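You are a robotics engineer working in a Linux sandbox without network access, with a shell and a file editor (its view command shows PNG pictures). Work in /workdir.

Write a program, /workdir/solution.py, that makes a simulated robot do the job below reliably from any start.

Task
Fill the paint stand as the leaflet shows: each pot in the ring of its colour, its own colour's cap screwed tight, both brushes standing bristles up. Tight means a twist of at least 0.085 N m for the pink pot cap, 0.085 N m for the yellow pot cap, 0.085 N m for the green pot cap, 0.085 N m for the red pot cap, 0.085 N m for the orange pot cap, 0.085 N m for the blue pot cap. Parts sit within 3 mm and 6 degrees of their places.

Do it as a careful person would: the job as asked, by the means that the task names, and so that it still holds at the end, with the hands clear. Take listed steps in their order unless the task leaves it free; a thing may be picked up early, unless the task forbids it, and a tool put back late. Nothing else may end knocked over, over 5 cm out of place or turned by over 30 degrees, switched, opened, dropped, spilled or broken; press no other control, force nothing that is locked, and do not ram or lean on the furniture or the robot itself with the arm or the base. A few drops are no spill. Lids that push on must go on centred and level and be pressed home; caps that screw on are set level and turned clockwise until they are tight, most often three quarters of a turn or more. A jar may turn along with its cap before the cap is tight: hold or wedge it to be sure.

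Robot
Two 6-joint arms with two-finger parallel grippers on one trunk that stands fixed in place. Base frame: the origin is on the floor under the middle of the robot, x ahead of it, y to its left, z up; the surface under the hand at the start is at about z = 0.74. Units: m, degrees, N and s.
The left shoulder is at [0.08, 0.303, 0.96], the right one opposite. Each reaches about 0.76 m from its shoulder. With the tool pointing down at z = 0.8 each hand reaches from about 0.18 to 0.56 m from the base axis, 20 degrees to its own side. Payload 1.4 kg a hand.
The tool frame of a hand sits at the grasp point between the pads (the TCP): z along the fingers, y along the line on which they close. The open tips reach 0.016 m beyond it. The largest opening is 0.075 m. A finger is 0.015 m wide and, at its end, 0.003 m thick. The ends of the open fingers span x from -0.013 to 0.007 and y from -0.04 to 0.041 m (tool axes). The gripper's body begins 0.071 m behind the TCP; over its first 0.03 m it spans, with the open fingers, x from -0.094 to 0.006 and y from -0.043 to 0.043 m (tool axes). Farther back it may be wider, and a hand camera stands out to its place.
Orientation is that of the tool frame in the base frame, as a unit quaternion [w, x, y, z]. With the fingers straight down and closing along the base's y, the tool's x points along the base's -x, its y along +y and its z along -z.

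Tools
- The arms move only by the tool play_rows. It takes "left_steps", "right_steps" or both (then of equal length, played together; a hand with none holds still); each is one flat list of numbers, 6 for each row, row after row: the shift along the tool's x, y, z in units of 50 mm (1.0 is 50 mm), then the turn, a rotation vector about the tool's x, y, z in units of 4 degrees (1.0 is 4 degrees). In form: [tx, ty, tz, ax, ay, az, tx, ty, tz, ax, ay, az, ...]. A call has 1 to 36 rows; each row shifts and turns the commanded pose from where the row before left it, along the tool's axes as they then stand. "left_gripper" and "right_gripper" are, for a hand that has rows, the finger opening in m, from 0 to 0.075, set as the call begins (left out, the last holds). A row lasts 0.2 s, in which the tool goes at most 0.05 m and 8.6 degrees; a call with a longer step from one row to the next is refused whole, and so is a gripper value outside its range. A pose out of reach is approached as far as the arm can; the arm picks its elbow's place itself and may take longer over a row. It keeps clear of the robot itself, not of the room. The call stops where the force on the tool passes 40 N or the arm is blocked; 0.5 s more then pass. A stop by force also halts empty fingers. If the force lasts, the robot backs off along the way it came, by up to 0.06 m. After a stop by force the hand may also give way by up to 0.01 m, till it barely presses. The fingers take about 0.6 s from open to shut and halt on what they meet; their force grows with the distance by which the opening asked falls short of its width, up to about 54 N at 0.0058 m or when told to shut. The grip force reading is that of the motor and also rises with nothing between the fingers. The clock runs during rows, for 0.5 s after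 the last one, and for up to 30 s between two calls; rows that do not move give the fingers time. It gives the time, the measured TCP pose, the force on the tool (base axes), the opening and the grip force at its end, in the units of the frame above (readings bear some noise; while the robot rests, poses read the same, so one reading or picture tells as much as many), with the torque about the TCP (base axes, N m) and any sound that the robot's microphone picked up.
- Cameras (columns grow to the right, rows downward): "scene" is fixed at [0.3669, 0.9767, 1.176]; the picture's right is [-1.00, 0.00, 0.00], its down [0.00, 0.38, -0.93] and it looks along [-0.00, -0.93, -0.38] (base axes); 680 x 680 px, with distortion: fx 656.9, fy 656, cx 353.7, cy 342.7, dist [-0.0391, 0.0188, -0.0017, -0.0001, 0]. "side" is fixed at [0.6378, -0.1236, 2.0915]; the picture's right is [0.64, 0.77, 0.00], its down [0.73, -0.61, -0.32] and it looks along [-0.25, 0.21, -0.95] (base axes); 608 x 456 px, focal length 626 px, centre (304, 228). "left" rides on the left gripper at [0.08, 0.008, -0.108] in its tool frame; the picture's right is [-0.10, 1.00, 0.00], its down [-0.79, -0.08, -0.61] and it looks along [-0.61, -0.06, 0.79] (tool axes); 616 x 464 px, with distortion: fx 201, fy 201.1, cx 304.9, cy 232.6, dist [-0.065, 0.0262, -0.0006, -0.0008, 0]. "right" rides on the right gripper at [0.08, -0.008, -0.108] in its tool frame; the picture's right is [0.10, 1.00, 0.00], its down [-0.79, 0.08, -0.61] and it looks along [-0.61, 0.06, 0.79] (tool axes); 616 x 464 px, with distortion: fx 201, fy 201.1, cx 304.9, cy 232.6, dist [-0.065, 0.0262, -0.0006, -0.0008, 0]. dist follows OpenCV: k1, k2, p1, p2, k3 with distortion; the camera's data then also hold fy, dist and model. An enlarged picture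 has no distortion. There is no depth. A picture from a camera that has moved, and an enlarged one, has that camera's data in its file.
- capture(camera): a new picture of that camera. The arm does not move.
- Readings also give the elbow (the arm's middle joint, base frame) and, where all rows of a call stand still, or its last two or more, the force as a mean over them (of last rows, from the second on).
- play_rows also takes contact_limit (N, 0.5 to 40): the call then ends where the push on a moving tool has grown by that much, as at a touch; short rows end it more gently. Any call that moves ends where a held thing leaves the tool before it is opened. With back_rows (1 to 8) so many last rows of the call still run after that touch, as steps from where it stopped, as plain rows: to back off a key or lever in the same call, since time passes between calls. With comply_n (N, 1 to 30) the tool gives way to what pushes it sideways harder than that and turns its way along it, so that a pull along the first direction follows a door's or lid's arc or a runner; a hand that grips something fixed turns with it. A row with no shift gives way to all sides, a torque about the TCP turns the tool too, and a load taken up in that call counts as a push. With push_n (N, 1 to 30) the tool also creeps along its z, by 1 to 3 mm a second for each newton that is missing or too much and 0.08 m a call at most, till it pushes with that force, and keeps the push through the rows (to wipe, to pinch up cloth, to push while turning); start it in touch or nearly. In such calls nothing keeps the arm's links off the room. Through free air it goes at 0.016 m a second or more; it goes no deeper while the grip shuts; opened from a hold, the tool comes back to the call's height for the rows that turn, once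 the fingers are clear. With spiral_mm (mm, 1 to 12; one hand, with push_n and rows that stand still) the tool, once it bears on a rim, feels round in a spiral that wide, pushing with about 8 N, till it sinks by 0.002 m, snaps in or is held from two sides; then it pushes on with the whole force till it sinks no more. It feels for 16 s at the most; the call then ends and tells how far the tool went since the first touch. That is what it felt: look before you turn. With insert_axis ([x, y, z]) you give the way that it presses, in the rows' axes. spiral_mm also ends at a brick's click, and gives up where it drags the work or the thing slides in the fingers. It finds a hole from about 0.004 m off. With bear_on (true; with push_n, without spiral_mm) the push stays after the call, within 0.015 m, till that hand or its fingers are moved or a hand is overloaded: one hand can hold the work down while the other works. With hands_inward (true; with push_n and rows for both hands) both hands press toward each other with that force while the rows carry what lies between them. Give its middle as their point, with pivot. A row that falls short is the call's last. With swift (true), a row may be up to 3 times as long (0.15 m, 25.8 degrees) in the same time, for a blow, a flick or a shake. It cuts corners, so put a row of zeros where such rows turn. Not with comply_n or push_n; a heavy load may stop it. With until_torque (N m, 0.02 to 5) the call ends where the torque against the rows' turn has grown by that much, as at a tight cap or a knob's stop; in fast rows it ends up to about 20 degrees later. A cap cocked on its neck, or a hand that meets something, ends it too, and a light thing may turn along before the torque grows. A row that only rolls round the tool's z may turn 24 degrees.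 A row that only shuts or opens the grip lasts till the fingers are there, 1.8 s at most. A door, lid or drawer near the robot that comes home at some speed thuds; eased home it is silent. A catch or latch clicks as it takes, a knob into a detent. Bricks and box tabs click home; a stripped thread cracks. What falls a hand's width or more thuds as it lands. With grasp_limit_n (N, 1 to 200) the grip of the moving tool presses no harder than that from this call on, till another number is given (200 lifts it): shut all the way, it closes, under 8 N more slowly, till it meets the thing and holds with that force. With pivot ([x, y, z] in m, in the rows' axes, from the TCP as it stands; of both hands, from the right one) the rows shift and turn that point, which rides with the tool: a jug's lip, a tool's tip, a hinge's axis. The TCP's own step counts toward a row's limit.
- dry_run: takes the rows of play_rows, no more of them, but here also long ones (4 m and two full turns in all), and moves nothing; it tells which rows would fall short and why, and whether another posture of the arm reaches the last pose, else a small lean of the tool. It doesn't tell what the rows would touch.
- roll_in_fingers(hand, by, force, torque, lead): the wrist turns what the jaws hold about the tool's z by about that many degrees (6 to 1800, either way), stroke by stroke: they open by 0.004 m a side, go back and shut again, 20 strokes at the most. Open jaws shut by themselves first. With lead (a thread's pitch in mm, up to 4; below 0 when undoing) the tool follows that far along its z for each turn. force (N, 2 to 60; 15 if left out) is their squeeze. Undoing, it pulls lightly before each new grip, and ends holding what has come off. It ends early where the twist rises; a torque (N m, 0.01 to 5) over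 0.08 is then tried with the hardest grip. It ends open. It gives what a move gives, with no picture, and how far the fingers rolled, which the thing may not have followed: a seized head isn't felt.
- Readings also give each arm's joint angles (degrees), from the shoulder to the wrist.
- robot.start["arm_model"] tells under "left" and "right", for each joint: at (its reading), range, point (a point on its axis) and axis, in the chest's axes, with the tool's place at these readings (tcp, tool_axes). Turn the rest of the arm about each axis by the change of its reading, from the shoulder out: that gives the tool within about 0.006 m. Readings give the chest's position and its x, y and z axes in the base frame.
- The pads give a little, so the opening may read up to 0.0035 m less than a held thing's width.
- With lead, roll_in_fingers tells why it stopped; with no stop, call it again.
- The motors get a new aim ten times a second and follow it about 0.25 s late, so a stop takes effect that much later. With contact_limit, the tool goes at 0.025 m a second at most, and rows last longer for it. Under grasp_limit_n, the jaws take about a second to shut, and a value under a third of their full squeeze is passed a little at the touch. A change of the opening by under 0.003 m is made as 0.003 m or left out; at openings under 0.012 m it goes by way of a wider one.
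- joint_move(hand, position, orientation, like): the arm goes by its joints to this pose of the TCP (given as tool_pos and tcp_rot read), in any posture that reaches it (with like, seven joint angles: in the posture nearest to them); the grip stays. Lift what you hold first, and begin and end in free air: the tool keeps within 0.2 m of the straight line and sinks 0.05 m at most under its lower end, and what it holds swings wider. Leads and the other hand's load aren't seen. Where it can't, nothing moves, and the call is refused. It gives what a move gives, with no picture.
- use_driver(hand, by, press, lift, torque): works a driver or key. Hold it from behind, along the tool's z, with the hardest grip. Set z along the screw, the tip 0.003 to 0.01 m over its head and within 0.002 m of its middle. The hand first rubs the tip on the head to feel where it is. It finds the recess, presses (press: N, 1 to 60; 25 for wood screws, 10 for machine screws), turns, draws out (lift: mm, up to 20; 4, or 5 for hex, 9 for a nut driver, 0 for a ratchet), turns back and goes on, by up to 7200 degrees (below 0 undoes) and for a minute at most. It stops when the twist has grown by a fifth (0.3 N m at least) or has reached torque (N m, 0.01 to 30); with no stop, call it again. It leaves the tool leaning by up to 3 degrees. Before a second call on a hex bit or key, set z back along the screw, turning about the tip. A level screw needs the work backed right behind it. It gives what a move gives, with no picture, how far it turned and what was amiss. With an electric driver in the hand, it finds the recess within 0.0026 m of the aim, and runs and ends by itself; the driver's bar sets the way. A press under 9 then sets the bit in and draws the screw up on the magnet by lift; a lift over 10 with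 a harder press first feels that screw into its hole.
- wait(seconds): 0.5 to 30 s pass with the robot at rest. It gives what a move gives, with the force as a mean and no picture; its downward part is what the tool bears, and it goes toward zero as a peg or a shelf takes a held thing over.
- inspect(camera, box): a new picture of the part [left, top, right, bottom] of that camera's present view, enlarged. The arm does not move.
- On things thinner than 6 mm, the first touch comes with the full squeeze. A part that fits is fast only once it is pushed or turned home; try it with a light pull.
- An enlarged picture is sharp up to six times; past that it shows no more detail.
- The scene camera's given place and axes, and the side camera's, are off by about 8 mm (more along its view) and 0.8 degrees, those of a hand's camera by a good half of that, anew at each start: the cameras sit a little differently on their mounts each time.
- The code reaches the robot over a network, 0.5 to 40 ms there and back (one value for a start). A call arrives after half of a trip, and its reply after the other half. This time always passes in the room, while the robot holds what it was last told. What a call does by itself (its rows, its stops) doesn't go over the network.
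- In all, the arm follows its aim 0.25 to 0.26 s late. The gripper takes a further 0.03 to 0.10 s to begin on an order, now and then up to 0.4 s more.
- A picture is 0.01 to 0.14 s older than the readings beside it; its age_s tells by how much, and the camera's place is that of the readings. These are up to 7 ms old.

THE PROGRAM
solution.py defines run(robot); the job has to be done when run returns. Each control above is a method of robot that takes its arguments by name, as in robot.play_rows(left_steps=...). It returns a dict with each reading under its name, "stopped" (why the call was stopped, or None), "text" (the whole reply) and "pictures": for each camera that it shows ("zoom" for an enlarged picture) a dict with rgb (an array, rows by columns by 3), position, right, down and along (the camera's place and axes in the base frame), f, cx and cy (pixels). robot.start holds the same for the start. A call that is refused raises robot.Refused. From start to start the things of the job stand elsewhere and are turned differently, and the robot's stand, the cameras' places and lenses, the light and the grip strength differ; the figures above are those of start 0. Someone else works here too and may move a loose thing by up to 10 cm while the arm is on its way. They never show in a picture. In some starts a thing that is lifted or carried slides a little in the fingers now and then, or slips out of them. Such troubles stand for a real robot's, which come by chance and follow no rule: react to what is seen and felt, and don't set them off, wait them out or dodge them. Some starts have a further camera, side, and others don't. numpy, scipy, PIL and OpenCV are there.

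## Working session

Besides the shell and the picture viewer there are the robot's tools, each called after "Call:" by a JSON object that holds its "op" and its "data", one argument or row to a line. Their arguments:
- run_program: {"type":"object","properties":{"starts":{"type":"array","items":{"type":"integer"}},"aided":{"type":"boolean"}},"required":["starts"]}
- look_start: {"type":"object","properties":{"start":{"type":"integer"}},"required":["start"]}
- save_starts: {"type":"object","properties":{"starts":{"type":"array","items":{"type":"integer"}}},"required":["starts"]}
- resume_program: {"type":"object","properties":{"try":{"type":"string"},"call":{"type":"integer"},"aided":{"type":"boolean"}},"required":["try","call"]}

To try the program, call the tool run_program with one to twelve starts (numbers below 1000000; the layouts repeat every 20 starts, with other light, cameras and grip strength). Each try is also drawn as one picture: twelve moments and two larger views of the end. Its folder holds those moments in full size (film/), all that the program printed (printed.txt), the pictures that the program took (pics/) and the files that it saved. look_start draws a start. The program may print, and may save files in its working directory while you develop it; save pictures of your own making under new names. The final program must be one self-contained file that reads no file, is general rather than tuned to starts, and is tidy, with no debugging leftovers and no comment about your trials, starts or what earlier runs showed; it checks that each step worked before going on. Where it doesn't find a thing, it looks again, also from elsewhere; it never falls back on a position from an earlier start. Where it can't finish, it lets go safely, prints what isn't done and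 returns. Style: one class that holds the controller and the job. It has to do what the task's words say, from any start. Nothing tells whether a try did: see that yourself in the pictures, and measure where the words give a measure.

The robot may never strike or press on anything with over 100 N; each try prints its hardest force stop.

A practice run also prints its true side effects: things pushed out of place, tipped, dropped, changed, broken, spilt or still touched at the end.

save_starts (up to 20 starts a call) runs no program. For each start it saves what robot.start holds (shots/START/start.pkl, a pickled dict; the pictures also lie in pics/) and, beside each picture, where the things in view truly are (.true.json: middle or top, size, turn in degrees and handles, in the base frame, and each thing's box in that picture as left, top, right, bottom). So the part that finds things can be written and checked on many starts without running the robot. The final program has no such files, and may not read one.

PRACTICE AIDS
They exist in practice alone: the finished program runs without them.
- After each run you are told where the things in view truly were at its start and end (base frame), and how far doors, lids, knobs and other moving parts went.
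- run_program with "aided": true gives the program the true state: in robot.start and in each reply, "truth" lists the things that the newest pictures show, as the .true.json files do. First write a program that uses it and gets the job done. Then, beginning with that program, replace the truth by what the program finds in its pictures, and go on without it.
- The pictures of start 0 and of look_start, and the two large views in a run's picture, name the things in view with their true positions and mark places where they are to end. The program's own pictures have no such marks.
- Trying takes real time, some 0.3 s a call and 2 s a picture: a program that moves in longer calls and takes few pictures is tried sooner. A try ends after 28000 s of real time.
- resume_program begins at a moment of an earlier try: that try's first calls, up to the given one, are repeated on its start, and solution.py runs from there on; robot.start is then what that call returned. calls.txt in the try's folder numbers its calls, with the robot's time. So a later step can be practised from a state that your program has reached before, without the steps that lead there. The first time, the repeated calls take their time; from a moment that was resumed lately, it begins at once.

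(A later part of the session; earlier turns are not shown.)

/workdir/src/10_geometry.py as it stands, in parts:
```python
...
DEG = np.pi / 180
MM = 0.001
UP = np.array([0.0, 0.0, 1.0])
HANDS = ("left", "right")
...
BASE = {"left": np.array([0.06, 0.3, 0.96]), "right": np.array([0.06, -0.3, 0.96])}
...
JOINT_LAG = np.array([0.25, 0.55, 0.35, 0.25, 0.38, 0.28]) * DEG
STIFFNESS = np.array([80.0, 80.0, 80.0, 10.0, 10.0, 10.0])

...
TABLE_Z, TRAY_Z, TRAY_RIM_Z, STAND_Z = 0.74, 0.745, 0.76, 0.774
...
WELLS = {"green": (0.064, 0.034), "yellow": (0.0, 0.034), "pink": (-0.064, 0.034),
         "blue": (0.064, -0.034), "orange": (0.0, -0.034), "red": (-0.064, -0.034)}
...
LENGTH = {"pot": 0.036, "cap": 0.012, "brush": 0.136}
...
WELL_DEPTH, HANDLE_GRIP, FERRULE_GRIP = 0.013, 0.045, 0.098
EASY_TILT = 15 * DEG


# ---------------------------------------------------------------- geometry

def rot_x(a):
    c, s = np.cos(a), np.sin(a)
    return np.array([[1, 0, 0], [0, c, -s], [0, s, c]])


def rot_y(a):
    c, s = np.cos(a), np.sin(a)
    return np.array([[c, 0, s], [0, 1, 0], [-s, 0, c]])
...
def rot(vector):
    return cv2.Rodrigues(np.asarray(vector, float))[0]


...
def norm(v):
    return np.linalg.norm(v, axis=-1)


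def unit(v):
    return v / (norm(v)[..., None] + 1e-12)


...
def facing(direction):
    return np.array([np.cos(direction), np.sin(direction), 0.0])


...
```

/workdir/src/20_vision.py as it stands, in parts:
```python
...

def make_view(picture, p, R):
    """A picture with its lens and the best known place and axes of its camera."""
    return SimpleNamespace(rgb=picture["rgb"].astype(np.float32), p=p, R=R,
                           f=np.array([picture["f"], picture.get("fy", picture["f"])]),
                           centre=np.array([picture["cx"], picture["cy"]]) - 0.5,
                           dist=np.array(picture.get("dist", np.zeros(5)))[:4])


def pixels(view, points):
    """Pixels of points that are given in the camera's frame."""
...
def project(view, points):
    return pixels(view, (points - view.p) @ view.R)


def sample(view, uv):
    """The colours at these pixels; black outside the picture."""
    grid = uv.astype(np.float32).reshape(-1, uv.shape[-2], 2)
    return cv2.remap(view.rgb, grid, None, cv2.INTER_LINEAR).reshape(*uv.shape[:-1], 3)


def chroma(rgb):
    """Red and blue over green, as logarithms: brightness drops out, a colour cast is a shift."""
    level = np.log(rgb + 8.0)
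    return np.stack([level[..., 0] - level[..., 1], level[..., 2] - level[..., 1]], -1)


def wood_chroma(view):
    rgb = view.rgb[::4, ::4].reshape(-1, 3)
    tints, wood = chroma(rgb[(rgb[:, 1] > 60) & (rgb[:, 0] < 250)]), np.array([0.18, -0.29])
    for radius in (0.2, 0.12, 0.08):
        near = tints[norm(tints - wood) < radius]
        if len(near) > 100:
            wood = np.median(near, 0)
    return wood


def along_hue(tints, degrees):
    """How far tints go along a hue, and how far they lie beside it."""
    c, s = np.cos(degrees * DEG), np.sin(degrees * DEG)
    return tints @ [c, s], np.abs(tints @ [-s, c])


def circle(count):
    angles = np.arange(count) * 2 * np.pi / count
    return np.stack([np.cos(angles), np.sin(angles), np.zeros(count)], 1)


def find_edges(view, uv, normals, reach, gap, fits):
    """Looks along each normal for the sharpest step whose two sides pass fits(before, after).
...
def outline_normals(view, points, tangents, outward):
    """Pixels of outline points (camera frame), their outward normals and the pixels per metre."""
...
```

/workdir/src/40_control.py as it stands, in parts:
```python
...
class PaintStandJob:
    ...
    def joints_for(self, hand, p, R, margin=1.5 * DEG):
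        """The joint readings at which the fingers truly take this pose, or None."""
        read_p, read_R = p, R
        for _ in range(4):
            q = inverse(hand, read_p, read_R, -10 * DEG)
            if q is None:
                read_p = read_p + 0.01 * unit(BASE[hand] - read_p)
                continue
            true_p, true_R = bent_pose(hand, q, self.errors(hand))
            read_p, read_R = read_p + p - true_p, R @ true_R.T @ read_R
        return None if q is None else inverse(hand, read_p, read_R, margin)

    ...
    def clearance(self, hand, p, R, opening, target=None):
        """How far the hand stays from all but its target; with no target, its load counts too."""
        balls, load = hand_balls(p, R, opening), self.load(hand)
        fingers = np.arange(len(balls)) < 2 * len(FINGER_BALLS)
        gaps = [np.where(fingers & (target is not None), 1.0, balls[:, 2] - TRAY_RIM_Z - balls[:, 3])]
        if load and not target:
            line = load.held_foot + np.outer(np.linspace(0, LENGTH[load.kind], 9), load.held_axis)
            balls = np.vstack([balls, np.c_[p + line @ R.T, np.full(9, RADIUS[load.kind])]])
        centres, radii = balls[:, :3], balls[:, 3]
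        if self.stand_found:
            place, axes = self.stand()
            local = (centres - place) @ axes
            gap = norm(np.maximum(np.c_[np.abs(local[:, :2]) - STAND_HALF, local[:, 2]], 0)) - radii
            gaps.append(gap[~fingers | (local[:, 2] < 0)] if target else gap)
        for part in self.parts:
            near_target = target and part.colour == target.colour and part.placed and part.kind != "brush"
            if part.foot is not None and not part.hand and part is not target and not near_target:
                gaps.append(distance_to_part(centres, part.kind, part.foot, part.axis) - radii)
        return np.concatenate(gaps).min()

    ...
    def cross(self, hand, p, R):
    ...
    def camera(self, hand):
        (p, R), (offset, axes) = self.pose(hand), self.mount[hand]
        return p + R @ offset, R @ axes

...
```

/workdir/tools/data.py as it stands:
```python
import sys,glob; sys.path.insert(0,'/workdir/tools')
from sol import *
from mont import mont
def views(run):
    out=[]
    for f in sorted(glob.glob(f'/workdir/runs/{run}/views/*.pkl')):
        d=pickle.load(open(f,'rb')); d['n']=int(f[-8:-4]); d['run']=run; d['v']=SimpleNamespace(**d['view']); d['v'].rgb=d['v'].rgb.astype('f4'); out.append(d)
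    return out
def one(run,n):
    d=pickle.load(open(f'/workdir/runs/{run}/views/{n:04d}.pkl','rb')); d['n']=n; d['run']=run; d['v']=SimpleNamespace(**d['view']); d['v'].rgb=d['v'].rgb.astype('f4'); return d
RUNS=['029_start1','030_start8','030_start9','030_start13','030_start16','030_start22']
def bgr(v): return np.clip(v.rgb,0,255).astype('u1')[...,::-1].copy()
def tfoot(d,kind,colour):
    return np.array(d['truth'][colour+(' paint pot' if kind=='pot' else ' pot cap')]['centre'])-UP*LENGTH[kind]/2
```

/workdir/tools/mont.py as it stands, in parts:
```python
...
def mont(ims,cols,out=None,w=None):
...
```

View /workdir/v/a.png

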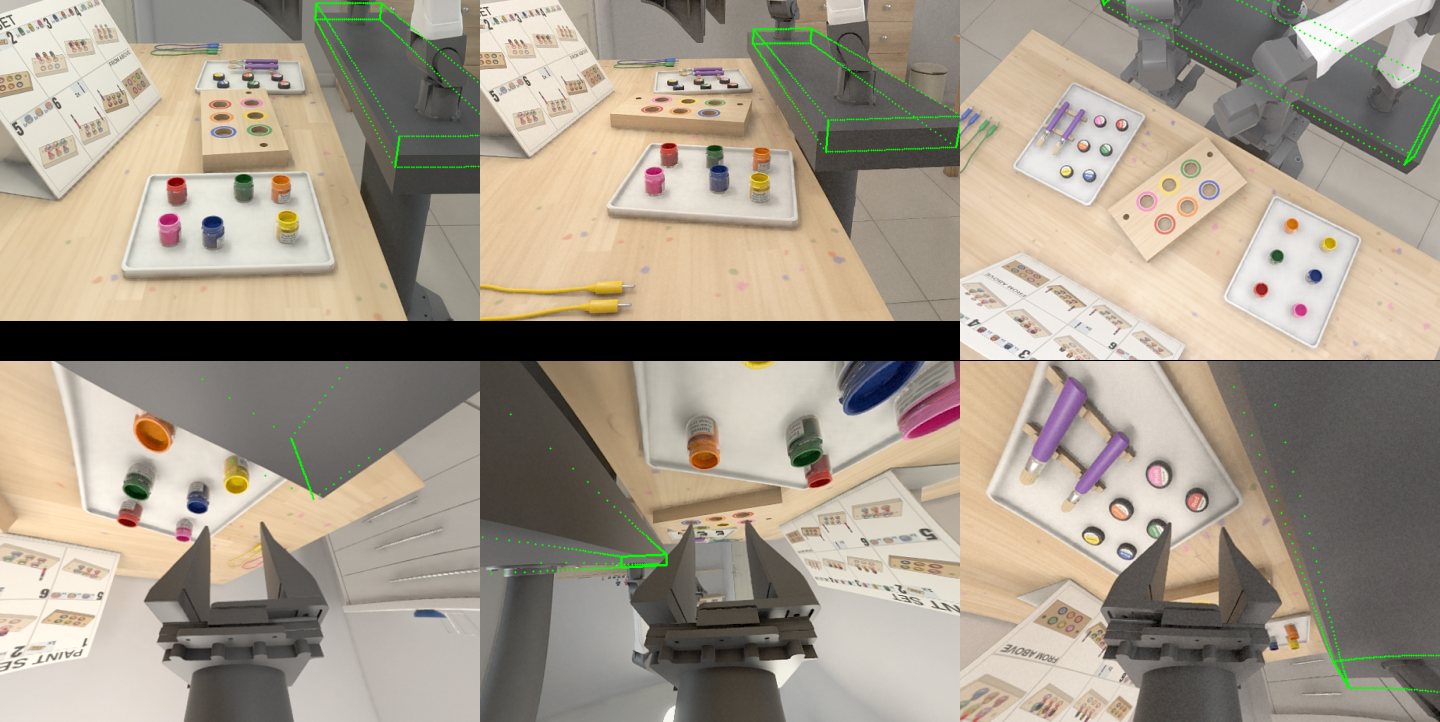

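```bash
cd /workdir && python3 - <<'E'
s=open('src/10_geometry.py').read()
s=s.replace('''STIFFNESS =''','''BEAM_X, BEAM_Z = 0.175, 0.86
STIFFNESS =''')
s=s.replace('''EASY_TILT = 15 * DEG
''','''EASY_TILT = 15 * DEG

# Hue and least saturation of each paint, and the lines on each part that pictures are matched with:
# (radius, height, which half) for circles, (radius, from height, to height) for sides, in millimetres.
PAINTS = {"green": (-138, 0.3), "yellow": (-81, 0.7), "pink": (26, 0.45), "blue": (110, 0.3),
          "orange": (-44, 0.72), "red": (-7, 0.55), "purple": (55, 0.35)}
WOOD = np.array([0.18, -0.29])
CIRCLES = {"pot": ((14.0, 35.5, "far"), (15.3, 0.5, "near")),
           "cap": ((12.0, 12.0, "whole"), (15.3, 11.5, "far"), (15.9, 0.3, "near")),
           "brush": ((5.5, 0.0, "near"), (6.2, 88.0, "band"))}
SIDES = {"pot": (15.9, 3, 21), "cap": (16.0, 1, 9), "brush": (7.0, 4, 72)}
''')
open('src/10_geometry.py','w').write(s)
s=open('src/20_vision.py').read()
s=s.replace("np.array([0.18, -0.29])","WOOD")
s=s.replace('''def make_view(picture, p, R):
    """A picture with its lens and the best known place and axes of its camera."""
    return SimpleNamespace(rgb=picture["rgb"].astype(np.float32), p=p, R=R,''','''def make_view(picture, p, R, cast=None):
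    """A picture with its lens, its colour cast and the best known place and axes of its camera."""
    return SimpleNamespace(rgb=picture["rgb"].astype(np.float32), p=p, R=R, cast=cast,''')
open('src/20_vision.py','w').write(s)
s=open('src/40_control.py').read()
s=s.replace('''        if self.stand_found:
''','''        gaps.append(norm(np.maximum(centres[:, ::2] - [BEAM_X, BEAM_Z], 0)) - radii)
        if self.stand_found:
''')
open('src/40_control.py','w').write(s)
s=open('src/50_plan.py').read()
s=s.replace("if q is None:","if q is None or (p + R @ self.mount[hand][0])[0] < BEAM_X + 0.01:")
open('src/50_plan.py','w').write(s)
E
cat > src/30_parts.py <<'E'


def paint_mask(rgb, cast, colour, lenient=False):
    hue, least = PAINTS[colour]
    along, beside = along_hue(chroma(rgb) - cast, hue)
    return (along > least * (0.8 if lenient else 1)) & (beside < along * (0.45 if lenient else 0.3))


def plan_view(view, height, centre, half, step):
    """The picture laid flat on a level plane: the plane's points and their colours."""
    offsets = np.arange(-half, half, step)
    x, y = np.meshgrid(centre[0] + offsets, centre[1] + offsets)
    grid = np.stack([x, y, np.full_like(x, height)], -1)
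    ahead = ((grid - view.p) @ view.R)[..., 2:] > 0.02
    return grid, sample(view, project(view, grid)) * ahead


def ring_mean(mask, inner, outer, step, weight=None):
    """For each pixel, the mean of a mask over a ring round it; weight is a function of the direction."""
    size = int(outer / step) + 1
    y, x = np.mgrid[-size:size + 1, -size:size + 1] * step
    band = (np.hypot(x, y) >= inner) & (np.hypot(x, y) <= outer)
    kernel = band / band.sum() * (weight(np.arctan2(y, x)) if weight else 1)
    return cv2.filter2D(mask.astype(np.float32), -1, kernel.astype(np.float32), borderType=cv2.BORDER_CONSTANT)


def spot_upright(view, kind, colours, floor, centre, half):
    """For each colour, the best match for a pot or cap that stands at this height: score and foot."""
    step = 1.25 * MM
    grid, rgb = plan_view(view, floor + LENGTH[kind], centre, half, step)
    away, seen = unit((grid - view.p)[..., :2]), rgb.max(-1) > 0
    whole = ring_mean(seen, 0, 0.018, step) > 0.97
    dark = rgb.max(-1) < 0.4 * np.percentile(view.rgb[::4, ::4].max(-1), 80)
    found = {}
    for colour in colours:
        paint = paint_mask(rgb, view.cast, colour)
        if kind == "pot":
            # The mouth is all paint; beyond it and beside it there is none.
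            beyond = [ring_mean(paint, 0.016, 0.02, step, weight) for weight in (None, np.cos, np.sin)]
            score = ring_mean(paint, 0, 0.0135, step) - beyond[0] - beyond[1] * away[..., 0] - beyond[2] * away[..., 1]
        else:
            black = dark & (norm(chroma(rgb) - view.cast) < 0.4)
            label = np.minimum(ring_mean(paint, 0, 0.0115, step) / 0.35, 1) * ring_mean(~black, 0, 0.0105, step)
            score = label * ring_mean(black, 0.0128, 0.015, step)
        peak = np.unravel_index((score * whole).argmax(), score.shape)
        found[colour] = (score[peak] * whole[peak], grid[peak] - LENGTH[kind] * UP)
    return found


def spot_brushes(view, height, centre, half):
    """The foot and axis of each brush that lies at this height."""
    step = 1.25 * MM
    grid, rgb = plan_view(view, height, centre, half, step)
    mask = cv2.morphologyEx(paint_mask(rgb, view.cast, "purple").astype(np.uint8), cv2.MORPH_OPEN, np.ones((3, 3)))
    count, labels = cv2.connectedComponents(mask)
    found = []
    for label in range(1, count):
        points = grid[labels == label]
        if not 700 < len(points) * (step / MM) ** 2 < 2500:
            continue
        middle = points.mean(0)
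        axis, across = np.linalg.svd(points - middle, full_matrices=False)[2][:2]
        along = (points - middle) @ axis
        if not 0.07 < np.ptp(along) < 0.11 or np.ptp((points - middle) @ across) > 0.03:
            continue

        def stands_out(sign):
            line = middle + np.outer(sign * np.linspace(0.055, 0.085, 12), axis)
            strips = np.log(sample(view, project(view, line + np.array([-0.013, 0, 0.013])[:, None, None] * across)) + 8)
            return np.minimum(norm(strips[1] - strips[0]), norm(strips[1] - strips[2])).mean()

        axis = axis * max((1, -1), key=stands_out)
        found.append((middle - 0.044 * axis, axis))
    return found


def outline(kind, foot, axis):
    """A part's lines as seen from the origin: its frame, then rows of (point, tangent, outward, line)."""
    toward = unit(axis * (foot @ axis) - foot)
    frame = np.c_[toward, np.cross(axis, toward), axis]
    radius, low, high = np.array(SIDES[kind]) * MM
    grazing = np.arccos(min(radius / (-foot @ toward), 0.95))
    rows = []
    for index, (r, height, half) in enumerate(CIRCLES[kind]):
        spokes = circle(56)
        near = spokes[:, 0] > np.cos(grazing)
        spokes = spokes[{"whole": near | ~near, "far": ~near}.get(half, near)]
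        outward = spokes * (half != "band") + UP * {"whole": 0, "near": -1}.get(half, 1)
        rows.append(np.c_[(r * spokes + height * UP) * MM, np.cross(UP, spokes), unit(outward), np.full(len(spokes), index)])
    for side in (facing(grazing), facing(-grazing)):
        rows.append([np.r_[radius * side + height * UP, UP, side, -1]
                     for height in np.linspace(low, high, int((high - low) / (2 * MM)) + 2)])
    return frame, np.vstack(rows)


def edge_test(view, kind, colour, lines):
    """Tells from the colours inside and outside whether a step is one of these lines of a part."""
    def fits(inside, outside):
        first = (lines == 0)[:, None]
        if kind == "cap":
            ratio = (inside.max(-1) + 6) / (outside.max(-1) + 6)
            plain = norm(chroma(inside) - view.cast) < 0.5
            return np.where(first, (ratio > 1.3) & (norm(chroma(outside) - view.cast) < 0.5), plain & (ratio < 0.65))
        painted = paint_mask(inside, view.cast, colour, True) & ~paint_mask(outside, view.cast, colour, True)
        return painted if kind == "brush" else np.where(first, painted, norm(inside - outside) > 10)
    return fits


def fit_part(view, kind, colour, foot, axis, slack, lean, reach=3 * MM):
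    """Matches a part's lines with a picture, from a guess. Gives its foot and axis, or None.

    slack is how far the foot may be off along the base's axes, lean how far the axis may be."""
    guess, upright = (foot - view.p) @ view.R, axis @ view.R
    d, sideways = np.zeros(5), outline(kind, guess, upright)[0][:, :2]
    for reach, scale in ((reach, 0.8 * MM), (1.5 * MM, 0.3 * MM), (0.8 * MM, 0.15 * MM)):
        turn = rot(sideways @ d[3:])
        frame, rows = outline(kind, guess + d[:3], turn @ upright)
        points, tangents, outward = (rows[:, first:first + 3] @ frame.T for first in (0, 3, 6))
        uv, normals, density = outline_normals(view, guess + d[:3] + points, tangents, outward)
        sharpness = view.f[0] / norm(guess + d[:3] + points)
        gap = np.clip(0.7 * MM * np.maximum(density, 0.4 * sharpness), 1.2, 5)
        offset = find_edges(view, uv, normals, np.maximum(reach * sharpness, 1.5), gap, edge_test(view, kind, colour, rows[:, 9]))
        seen = ~np.isnan(offset)
        if seen.sum() < 15:
            return None
        model, found = points[seen] @ turn, (uv + offset[:, None] * normals)[seen]

        def misses(d):
            off = pixels(view, guess + d[:3] + model @ rot(sideways @ d[3:]).T) - found
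            return (off * normals[seen]).sum(1) / sharpness[seen]

        def costs(d):
            relative = misses(d) / scale
            return np.r_[0.35 * np.sign(relative) * np.sqrt(np.log1p(relative ** 2)), view.R @ d[:3] / slack, d[3:] / lean]

        d = least_squares(costs, d, x_scale=[MM, MM, MM, DEG, DEG]).x
    good = np.zeros(len(rows), bool)
    good[seen] = np.abs(misses(d)) < 0.35 * MM
    view.dbg = (rows, uv, normals, offset, sharpness, good, seen, misses(d))  #DBG
    if good[rows[:, 9] == (-1 if kind == "brush" else 0)].mean() < 0.45:
        return None
    return view.p + view.R @ (guess + d[:3]), view.R @ rot(sideways @ d[3:]) @ upright
E
tools/build.sh exp/e7.py
cat >> tools/data.py <<'E'
def load_run(r):
    V=views(r)
    if V[0]['view'].get('cast') is None:
        W={h:wood_chroma([d for d in V if d['hand']==h and d['tag']=='survey'][0]['v'])-WOOD for h in HANDS}
        for d in V: d['v'].cast=W[d['hand']]
    return V
def overlay(v,crop=True):
    im=(255*(bgr(v)/255)**.7).astype('u1')
    if hasattr(v,'dbg'):
        rows,uv,n,off,sh,good,seen,m=v.dbg
        for u,nn,o,g in zip(uv,n,off,good):
            if np.isnan(o): cv2.circle(im,tuple(int(round(x)) for x in u),2,(255,0,0),-1)
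            else: cv2.circle(im,tuple(int(round(x)) for x in u+o*nn),2,(0,255,0) if g else (0,0,255),-1)
        if crop:
            c=(uv.min(0)+uv.max(0))/2; h=np.ptp(uv,axis=0).max()/2+20
            im=cv2.warpAffine(im,np.array([[150/h,0,150-c[0]*150/h],[0,150/h,150-c[1]*150/h]]),(300,300))
    return im
E
cat > tools/t.py <<'E'
from data import *
import collections
res=collections.defaultdict(list); ims=[]
for r in RUNS:
    V=load_run(r)
    for h,kind in (('left','pot'),('right','cap')):
        d=[d for d in V if d['hand']==h and d['tag']=='survey'][0]; t0=time.time()
        for kk in ('pot','cap'):
            f=spot_upright(d['v'],kk,WELLS,TRAY_Z,[.45,BASE[h][1]],.3)
            print(r,h,kk,' '.join('%.2f:%.0f'%(s,norm(p-tfoot(d,kk,c))*1e3) for c,(s,p) in f.items()),end=' | ')
        print([(np.round(f,3),np.round(a[0],2)) for f,a in spot_brushes(d['v'],.762,[.45,BASE[h][1]],.3)],round(time.time()-t0,1))
    V=[d for d in V if d['tag'] and ' ' in d['tag']]
    for i,d in enumerate(V):
        c,k=d['tag'].split(); v=d['v']
        if k=='brush':
            b=d['truth']['brush%d'%(i>=39)]; tr=np.array(b['centre'])-facing((b['yaw']+90)*DEG)*.068
            f=spot_brushes(v,.762,tr,.15)
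            if not f: print('no brush',r,d['n']); continue
            foot,ax=min(f,key=lambda x:norm(x[0]-tr)); s=1
        else: tr=tfoot(d,k,c); s,foot=spot_upright(v,k,[c],TRAY_Z,tr,.06)[c]; ax=UP
        f=fit_part(v,k,c,foot,ax,np.array([.01,.01,.006]),2*DEG)
        if f is None or s<.55: print('FAIL',r,d['n'],d['tag'],i%3,round(s,2),f is None); ims.append(overlay(v)); continue
        if i%3:
            res[k,'dz'].append((f[0]-tr)[2]*1e3); res[k,'s'].append(s); res[k,'lean'].append(np.arccos(min(1,f[1]@ax))/DEG)
            rows,uv,n,off,sh,good,seen,m=v.dbg
            for l in set(rows[:,9]):
                res[k,l].append(-np.median(m[rows[seen,9]==l])*1e3); res[k,l,'good'].append(good[rows[:,9]==l].mean())
for k in sorted(res,key=str): print(k,np.round([np.nanmean(res[k]),np.nanstd(res[k]),np.nanmin(res[k])],2))
if ims: mont(ims[:15],5,'/workdir/v/a.png',250)
E
python3 tools/t.py 2>&1 | grep -v Warn
```

```text
  return _methods._mean(a, axis=axis, dtype=dtype,
  ret = ret.dtype.type(ret / rcount)
029_start1 left pot 0.90:4 0.98:3 0.96:5 0.95:4 0.93:1 0.97:5 | 029_start1 left cap 0.38:492 0.02:619 0.00:611 0.26:553 0.00:529 0.07:356 | [] 0.6
029_start1 right pot 0.50:494 0.62:638 0.42:611 0.45:558 0.32:528 0.36:473 | 029_start1 right cap 0.68:53 0.56:56 0.72:38 0.53:65 0.62:49 0.53:41 | [] 0.6
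FAIL 029_start1 63 pink pot 0 0.97 True
FAIL 029_start1 91 yellow cap 1 0.94 True
FAIL 029_start1 111 red cap 1 0.93 True
FAIL 029_start1 119 purple brush 2 1 True
030_start8 left pot 0.22:23 0.58:212 0.98:10 0.19:294 0.19:276 1.00:7 | 030_start8 left cap 0.05:174 0.04:209 0.01:288 0.08:240 0.06:296 0.09:471 | [] 0.6
030_start8 right pot 0.20:787 0.01:744 0.00:1022 0.00:1002 0.00:935 0.00:933 | 030_start8 right cap 0.22:412 0.00:481 0.00:476 0.00:517 0.00:440 0.00:458 | [] 0.6
FAIL 030_start8 61 yellow pot 2 0.0 True
FAIL 030_start8 73 orange pot 0 0.5 False
FAIL 030_start8 86 green cap 1 0.89 True
FAIL 030_start8 103 blue cap 2 0.87 True
FAIL 030_start8 105 orange cap 0 0.0 True
FAIL 030_start8 106 orange cap 1 0.03 True
FAIL 030_start8 108 orange cap 2 0.88 True
030_start9 left pot 0.90:9 0.99:2 0.97:12 0.91:7 0.50:5 0.93:13 | 030_start9 left cap 0.45:459 0.00:771 0.32:661 0.31:526 0.00:519 0.01:504 | [] 0.6
030_start9 right pot 0.44:474 0.58:622 0.41:659 0.14:542 0.29:527 0.33:536 | 030_start9 right cap 0.91:20 0.62:39 0.84:20 0.31:30 0.87:28 0.22:16 | [] 0.6
FAIL 030_start9 86 green cap 1 0.92 True
FAIL 030_start9 96 pink cap 1 0.92 True
FAIL 030_start9 98 pink cap 2 0.96 True
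FAIL 030_start9 101 blue cap 1 0.95 True
FAIL 030_start9 105 orange cap 0 0.28 False
FAIL 030_start9 106 orange cap 1 0.88 True
FAIL 030_start9 111 red cap 1 0.94 True
FAIL 030_start9 113 red cap 2 0.94 True
030_start13 left pot 0.95:9 0.99:10 0.95:13 0.96:12 0.94:6 0.96:11 | 030_start13 left cap 0.39:499 0.05:765 0.07:645 0.41:572 0.02:537 0.09:505 | [] 0.6
030_start13 right pot 0.38:520 0.47:653 0.00:1021 0.34:590 0.26:553 0.00:940 | 030_start13 right cap 0.90:17 0.88:23 -0.00:392 0.93:18 0.88:19 0.01:123 | [] 0.6
FAIL 030_start13 58 yellow pot 0 0.98 True
FAIL 030_start13 86 green cap 1 0.95 True
030_start16 left pot 0.50:5 0.52:226 0.98:7 1.00:5 0.01:252 0.98:7 | 030_start16 left cap 0.27:491 0.00:764 0.01:886 0.26:557 0.00:325 0.09:317 | [] 0.6
030_start16 right pot 0.00:878 0.00:931 0.00:944 0.00:935 0.00:841 0.00:856 | 030_start16 right cap 0.00:389 0.00:401 0.00:314 0.00:432 0.00:352 0.00:358 | [] 0.6
FAIL 030_start16 86 green cap 1 0.95 True
FAIL 030_start16 88 green cap 2 0.89 True
FAIL 030_start16 91 yellow cap 1 0.92 True
FAIL 030_start16 93 yellow cap 2 0.92 True
FAIL 030_start16 96 pink cap 1 0.95 True
FAIL 030_start16 98 pink cap 2 0.96 True
FAIL 030_start16 111 red cap 1 0.97 True
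030_start22 left pot 0.95:4 0.99:6 0.97:9 0.94:7 0.93:2 0.95:6 | 030_start22 left cap 0.39:502 0.18:652 0.00:878 0.25:586 0.00:547 0.02:520 | [] 0.6
030_start22 right pot 0.36:503 0.43:636 0.29:651 0.33:580 0.24:535 0.07:515 | 030_start22 right cap 0.89:11 0.79:16 0.09:11 0.87:14 0.90:13 0.01:23 | [(array([ 0.467, -0.385,  0.762]), np.float64(1.0)), (array([ 0.465, -0.34 ,  0.762]), np.float64(1.0))] 0.6
FAIL 030_start22 91 yellow cap 1 0.93 True
FAIL 030_start22 106 orange cap 1 0.95 True
FAIL 030_start22 111 red cap 1 0.94 True
('brush', 'dz') [-2.38  2.38 -6.46]
('brush', 'lean') [0.65 0.51 0.12]
('brush', 's') [1. 0. 1.]
('brush', np.float64(-1.0)) [-0.06  0.05 -0.18]
('brush', np.float64(-1.0), 'good') [0.75 0.05 0.68]
('brush', np.float64(0.0)) [ 0.06  0.14 -0.02]
('brush', np.float64(0.0), 'good') [0.3  0.37 0.  ]
('brush', np.float64(1.0)) [ 0.    0.01 -0.03]
('brush', np.float64(1.0), 'good') [0.87 0.27 0.  ]
('cap', 'dz') [-3.32  2.35 -7.66]
('cap', 'lean') [1.85 0.69 0.42]
('cap', 's') [0.9  0.05 0.72]
('cap', np.float64(-1.0)) [-0.06  0.06 -0.17]
('cap', np.float64(-1.0), 'good') [0.96 0.07 0.75]
('cap', np.float64(0.0)) [-0.25  0.07 -0.37]
('cap', np.float64(0.0), 'good') [0.62 0.09 0.46]
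('cap', np.float64(1.0)) [0.12 0.09 0.05]
('cap', np.float64(1.0), 'good') [0.87 0.14 0.35]
('cap', np.float64(2.0)) [0.1  0.06 0.02]
('cap', np.float64(2.0), 'good') [0.86 0.11 0.52]
('pot', 'dz') [-0.22  1.96 -4.14]
('pot', 'lean') [0.76 0.42 0.18]
('pot', 's') [0.94 0.09 0.61]
('pot', np.float64(-1.0)) [-0.26  0.22 -0.87]
('pot', np.float64(-1.0), 'good') [0.51 0.17 0.09]
('pot', np.float64(0.0)) [ 0.03  0.02 -0.  ]
('pot', np.float64(0.0), 'good') [0.93 0.07 0.74]
('pot', np.float64(1.0)) [ 0.06  0.21 -0.27]
('pot', np.float64(1.0), 'good') [0.47 0.14 0.2 ]
```

```bash
cd /workdir && ls && wc -l src/* tools/* exp/* && cat src/10_geometry.py
```

```text
__pycache__
ck
exp
pics
runs
shots
solution.py
src
start0
tools
v
    234 src/10_geometry.py
    210 src/20_vision.py
    142 src/30_parts.py
    259 src/40_control.py
     34 src/50_plan.py
      0 tools/__pycache__
      7 tools/build.sh
     31 tools/data.py
     55 tools/dev.py
     39 tools/kin.py
     18 tools/lay.py
     61 tools/lib0.py
     13 tools/mont.py
     39 tools/offplan.py
    934 tools/sol.py
     29 tools/t.py
     68 tools/vis0.py
      9 tools/vw.py
     43 exp/e1.py
     41 exp/e2.py
     16 exp/e3.py
     43 exp/e4.py
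     19 exp/e4a.py
     19 exp/e5.py
      8 exp/e6.py
     31 exp/e7.py
     24 exp/h.py
   2426 totalwc: tools/__pycache__: Is a directory
```

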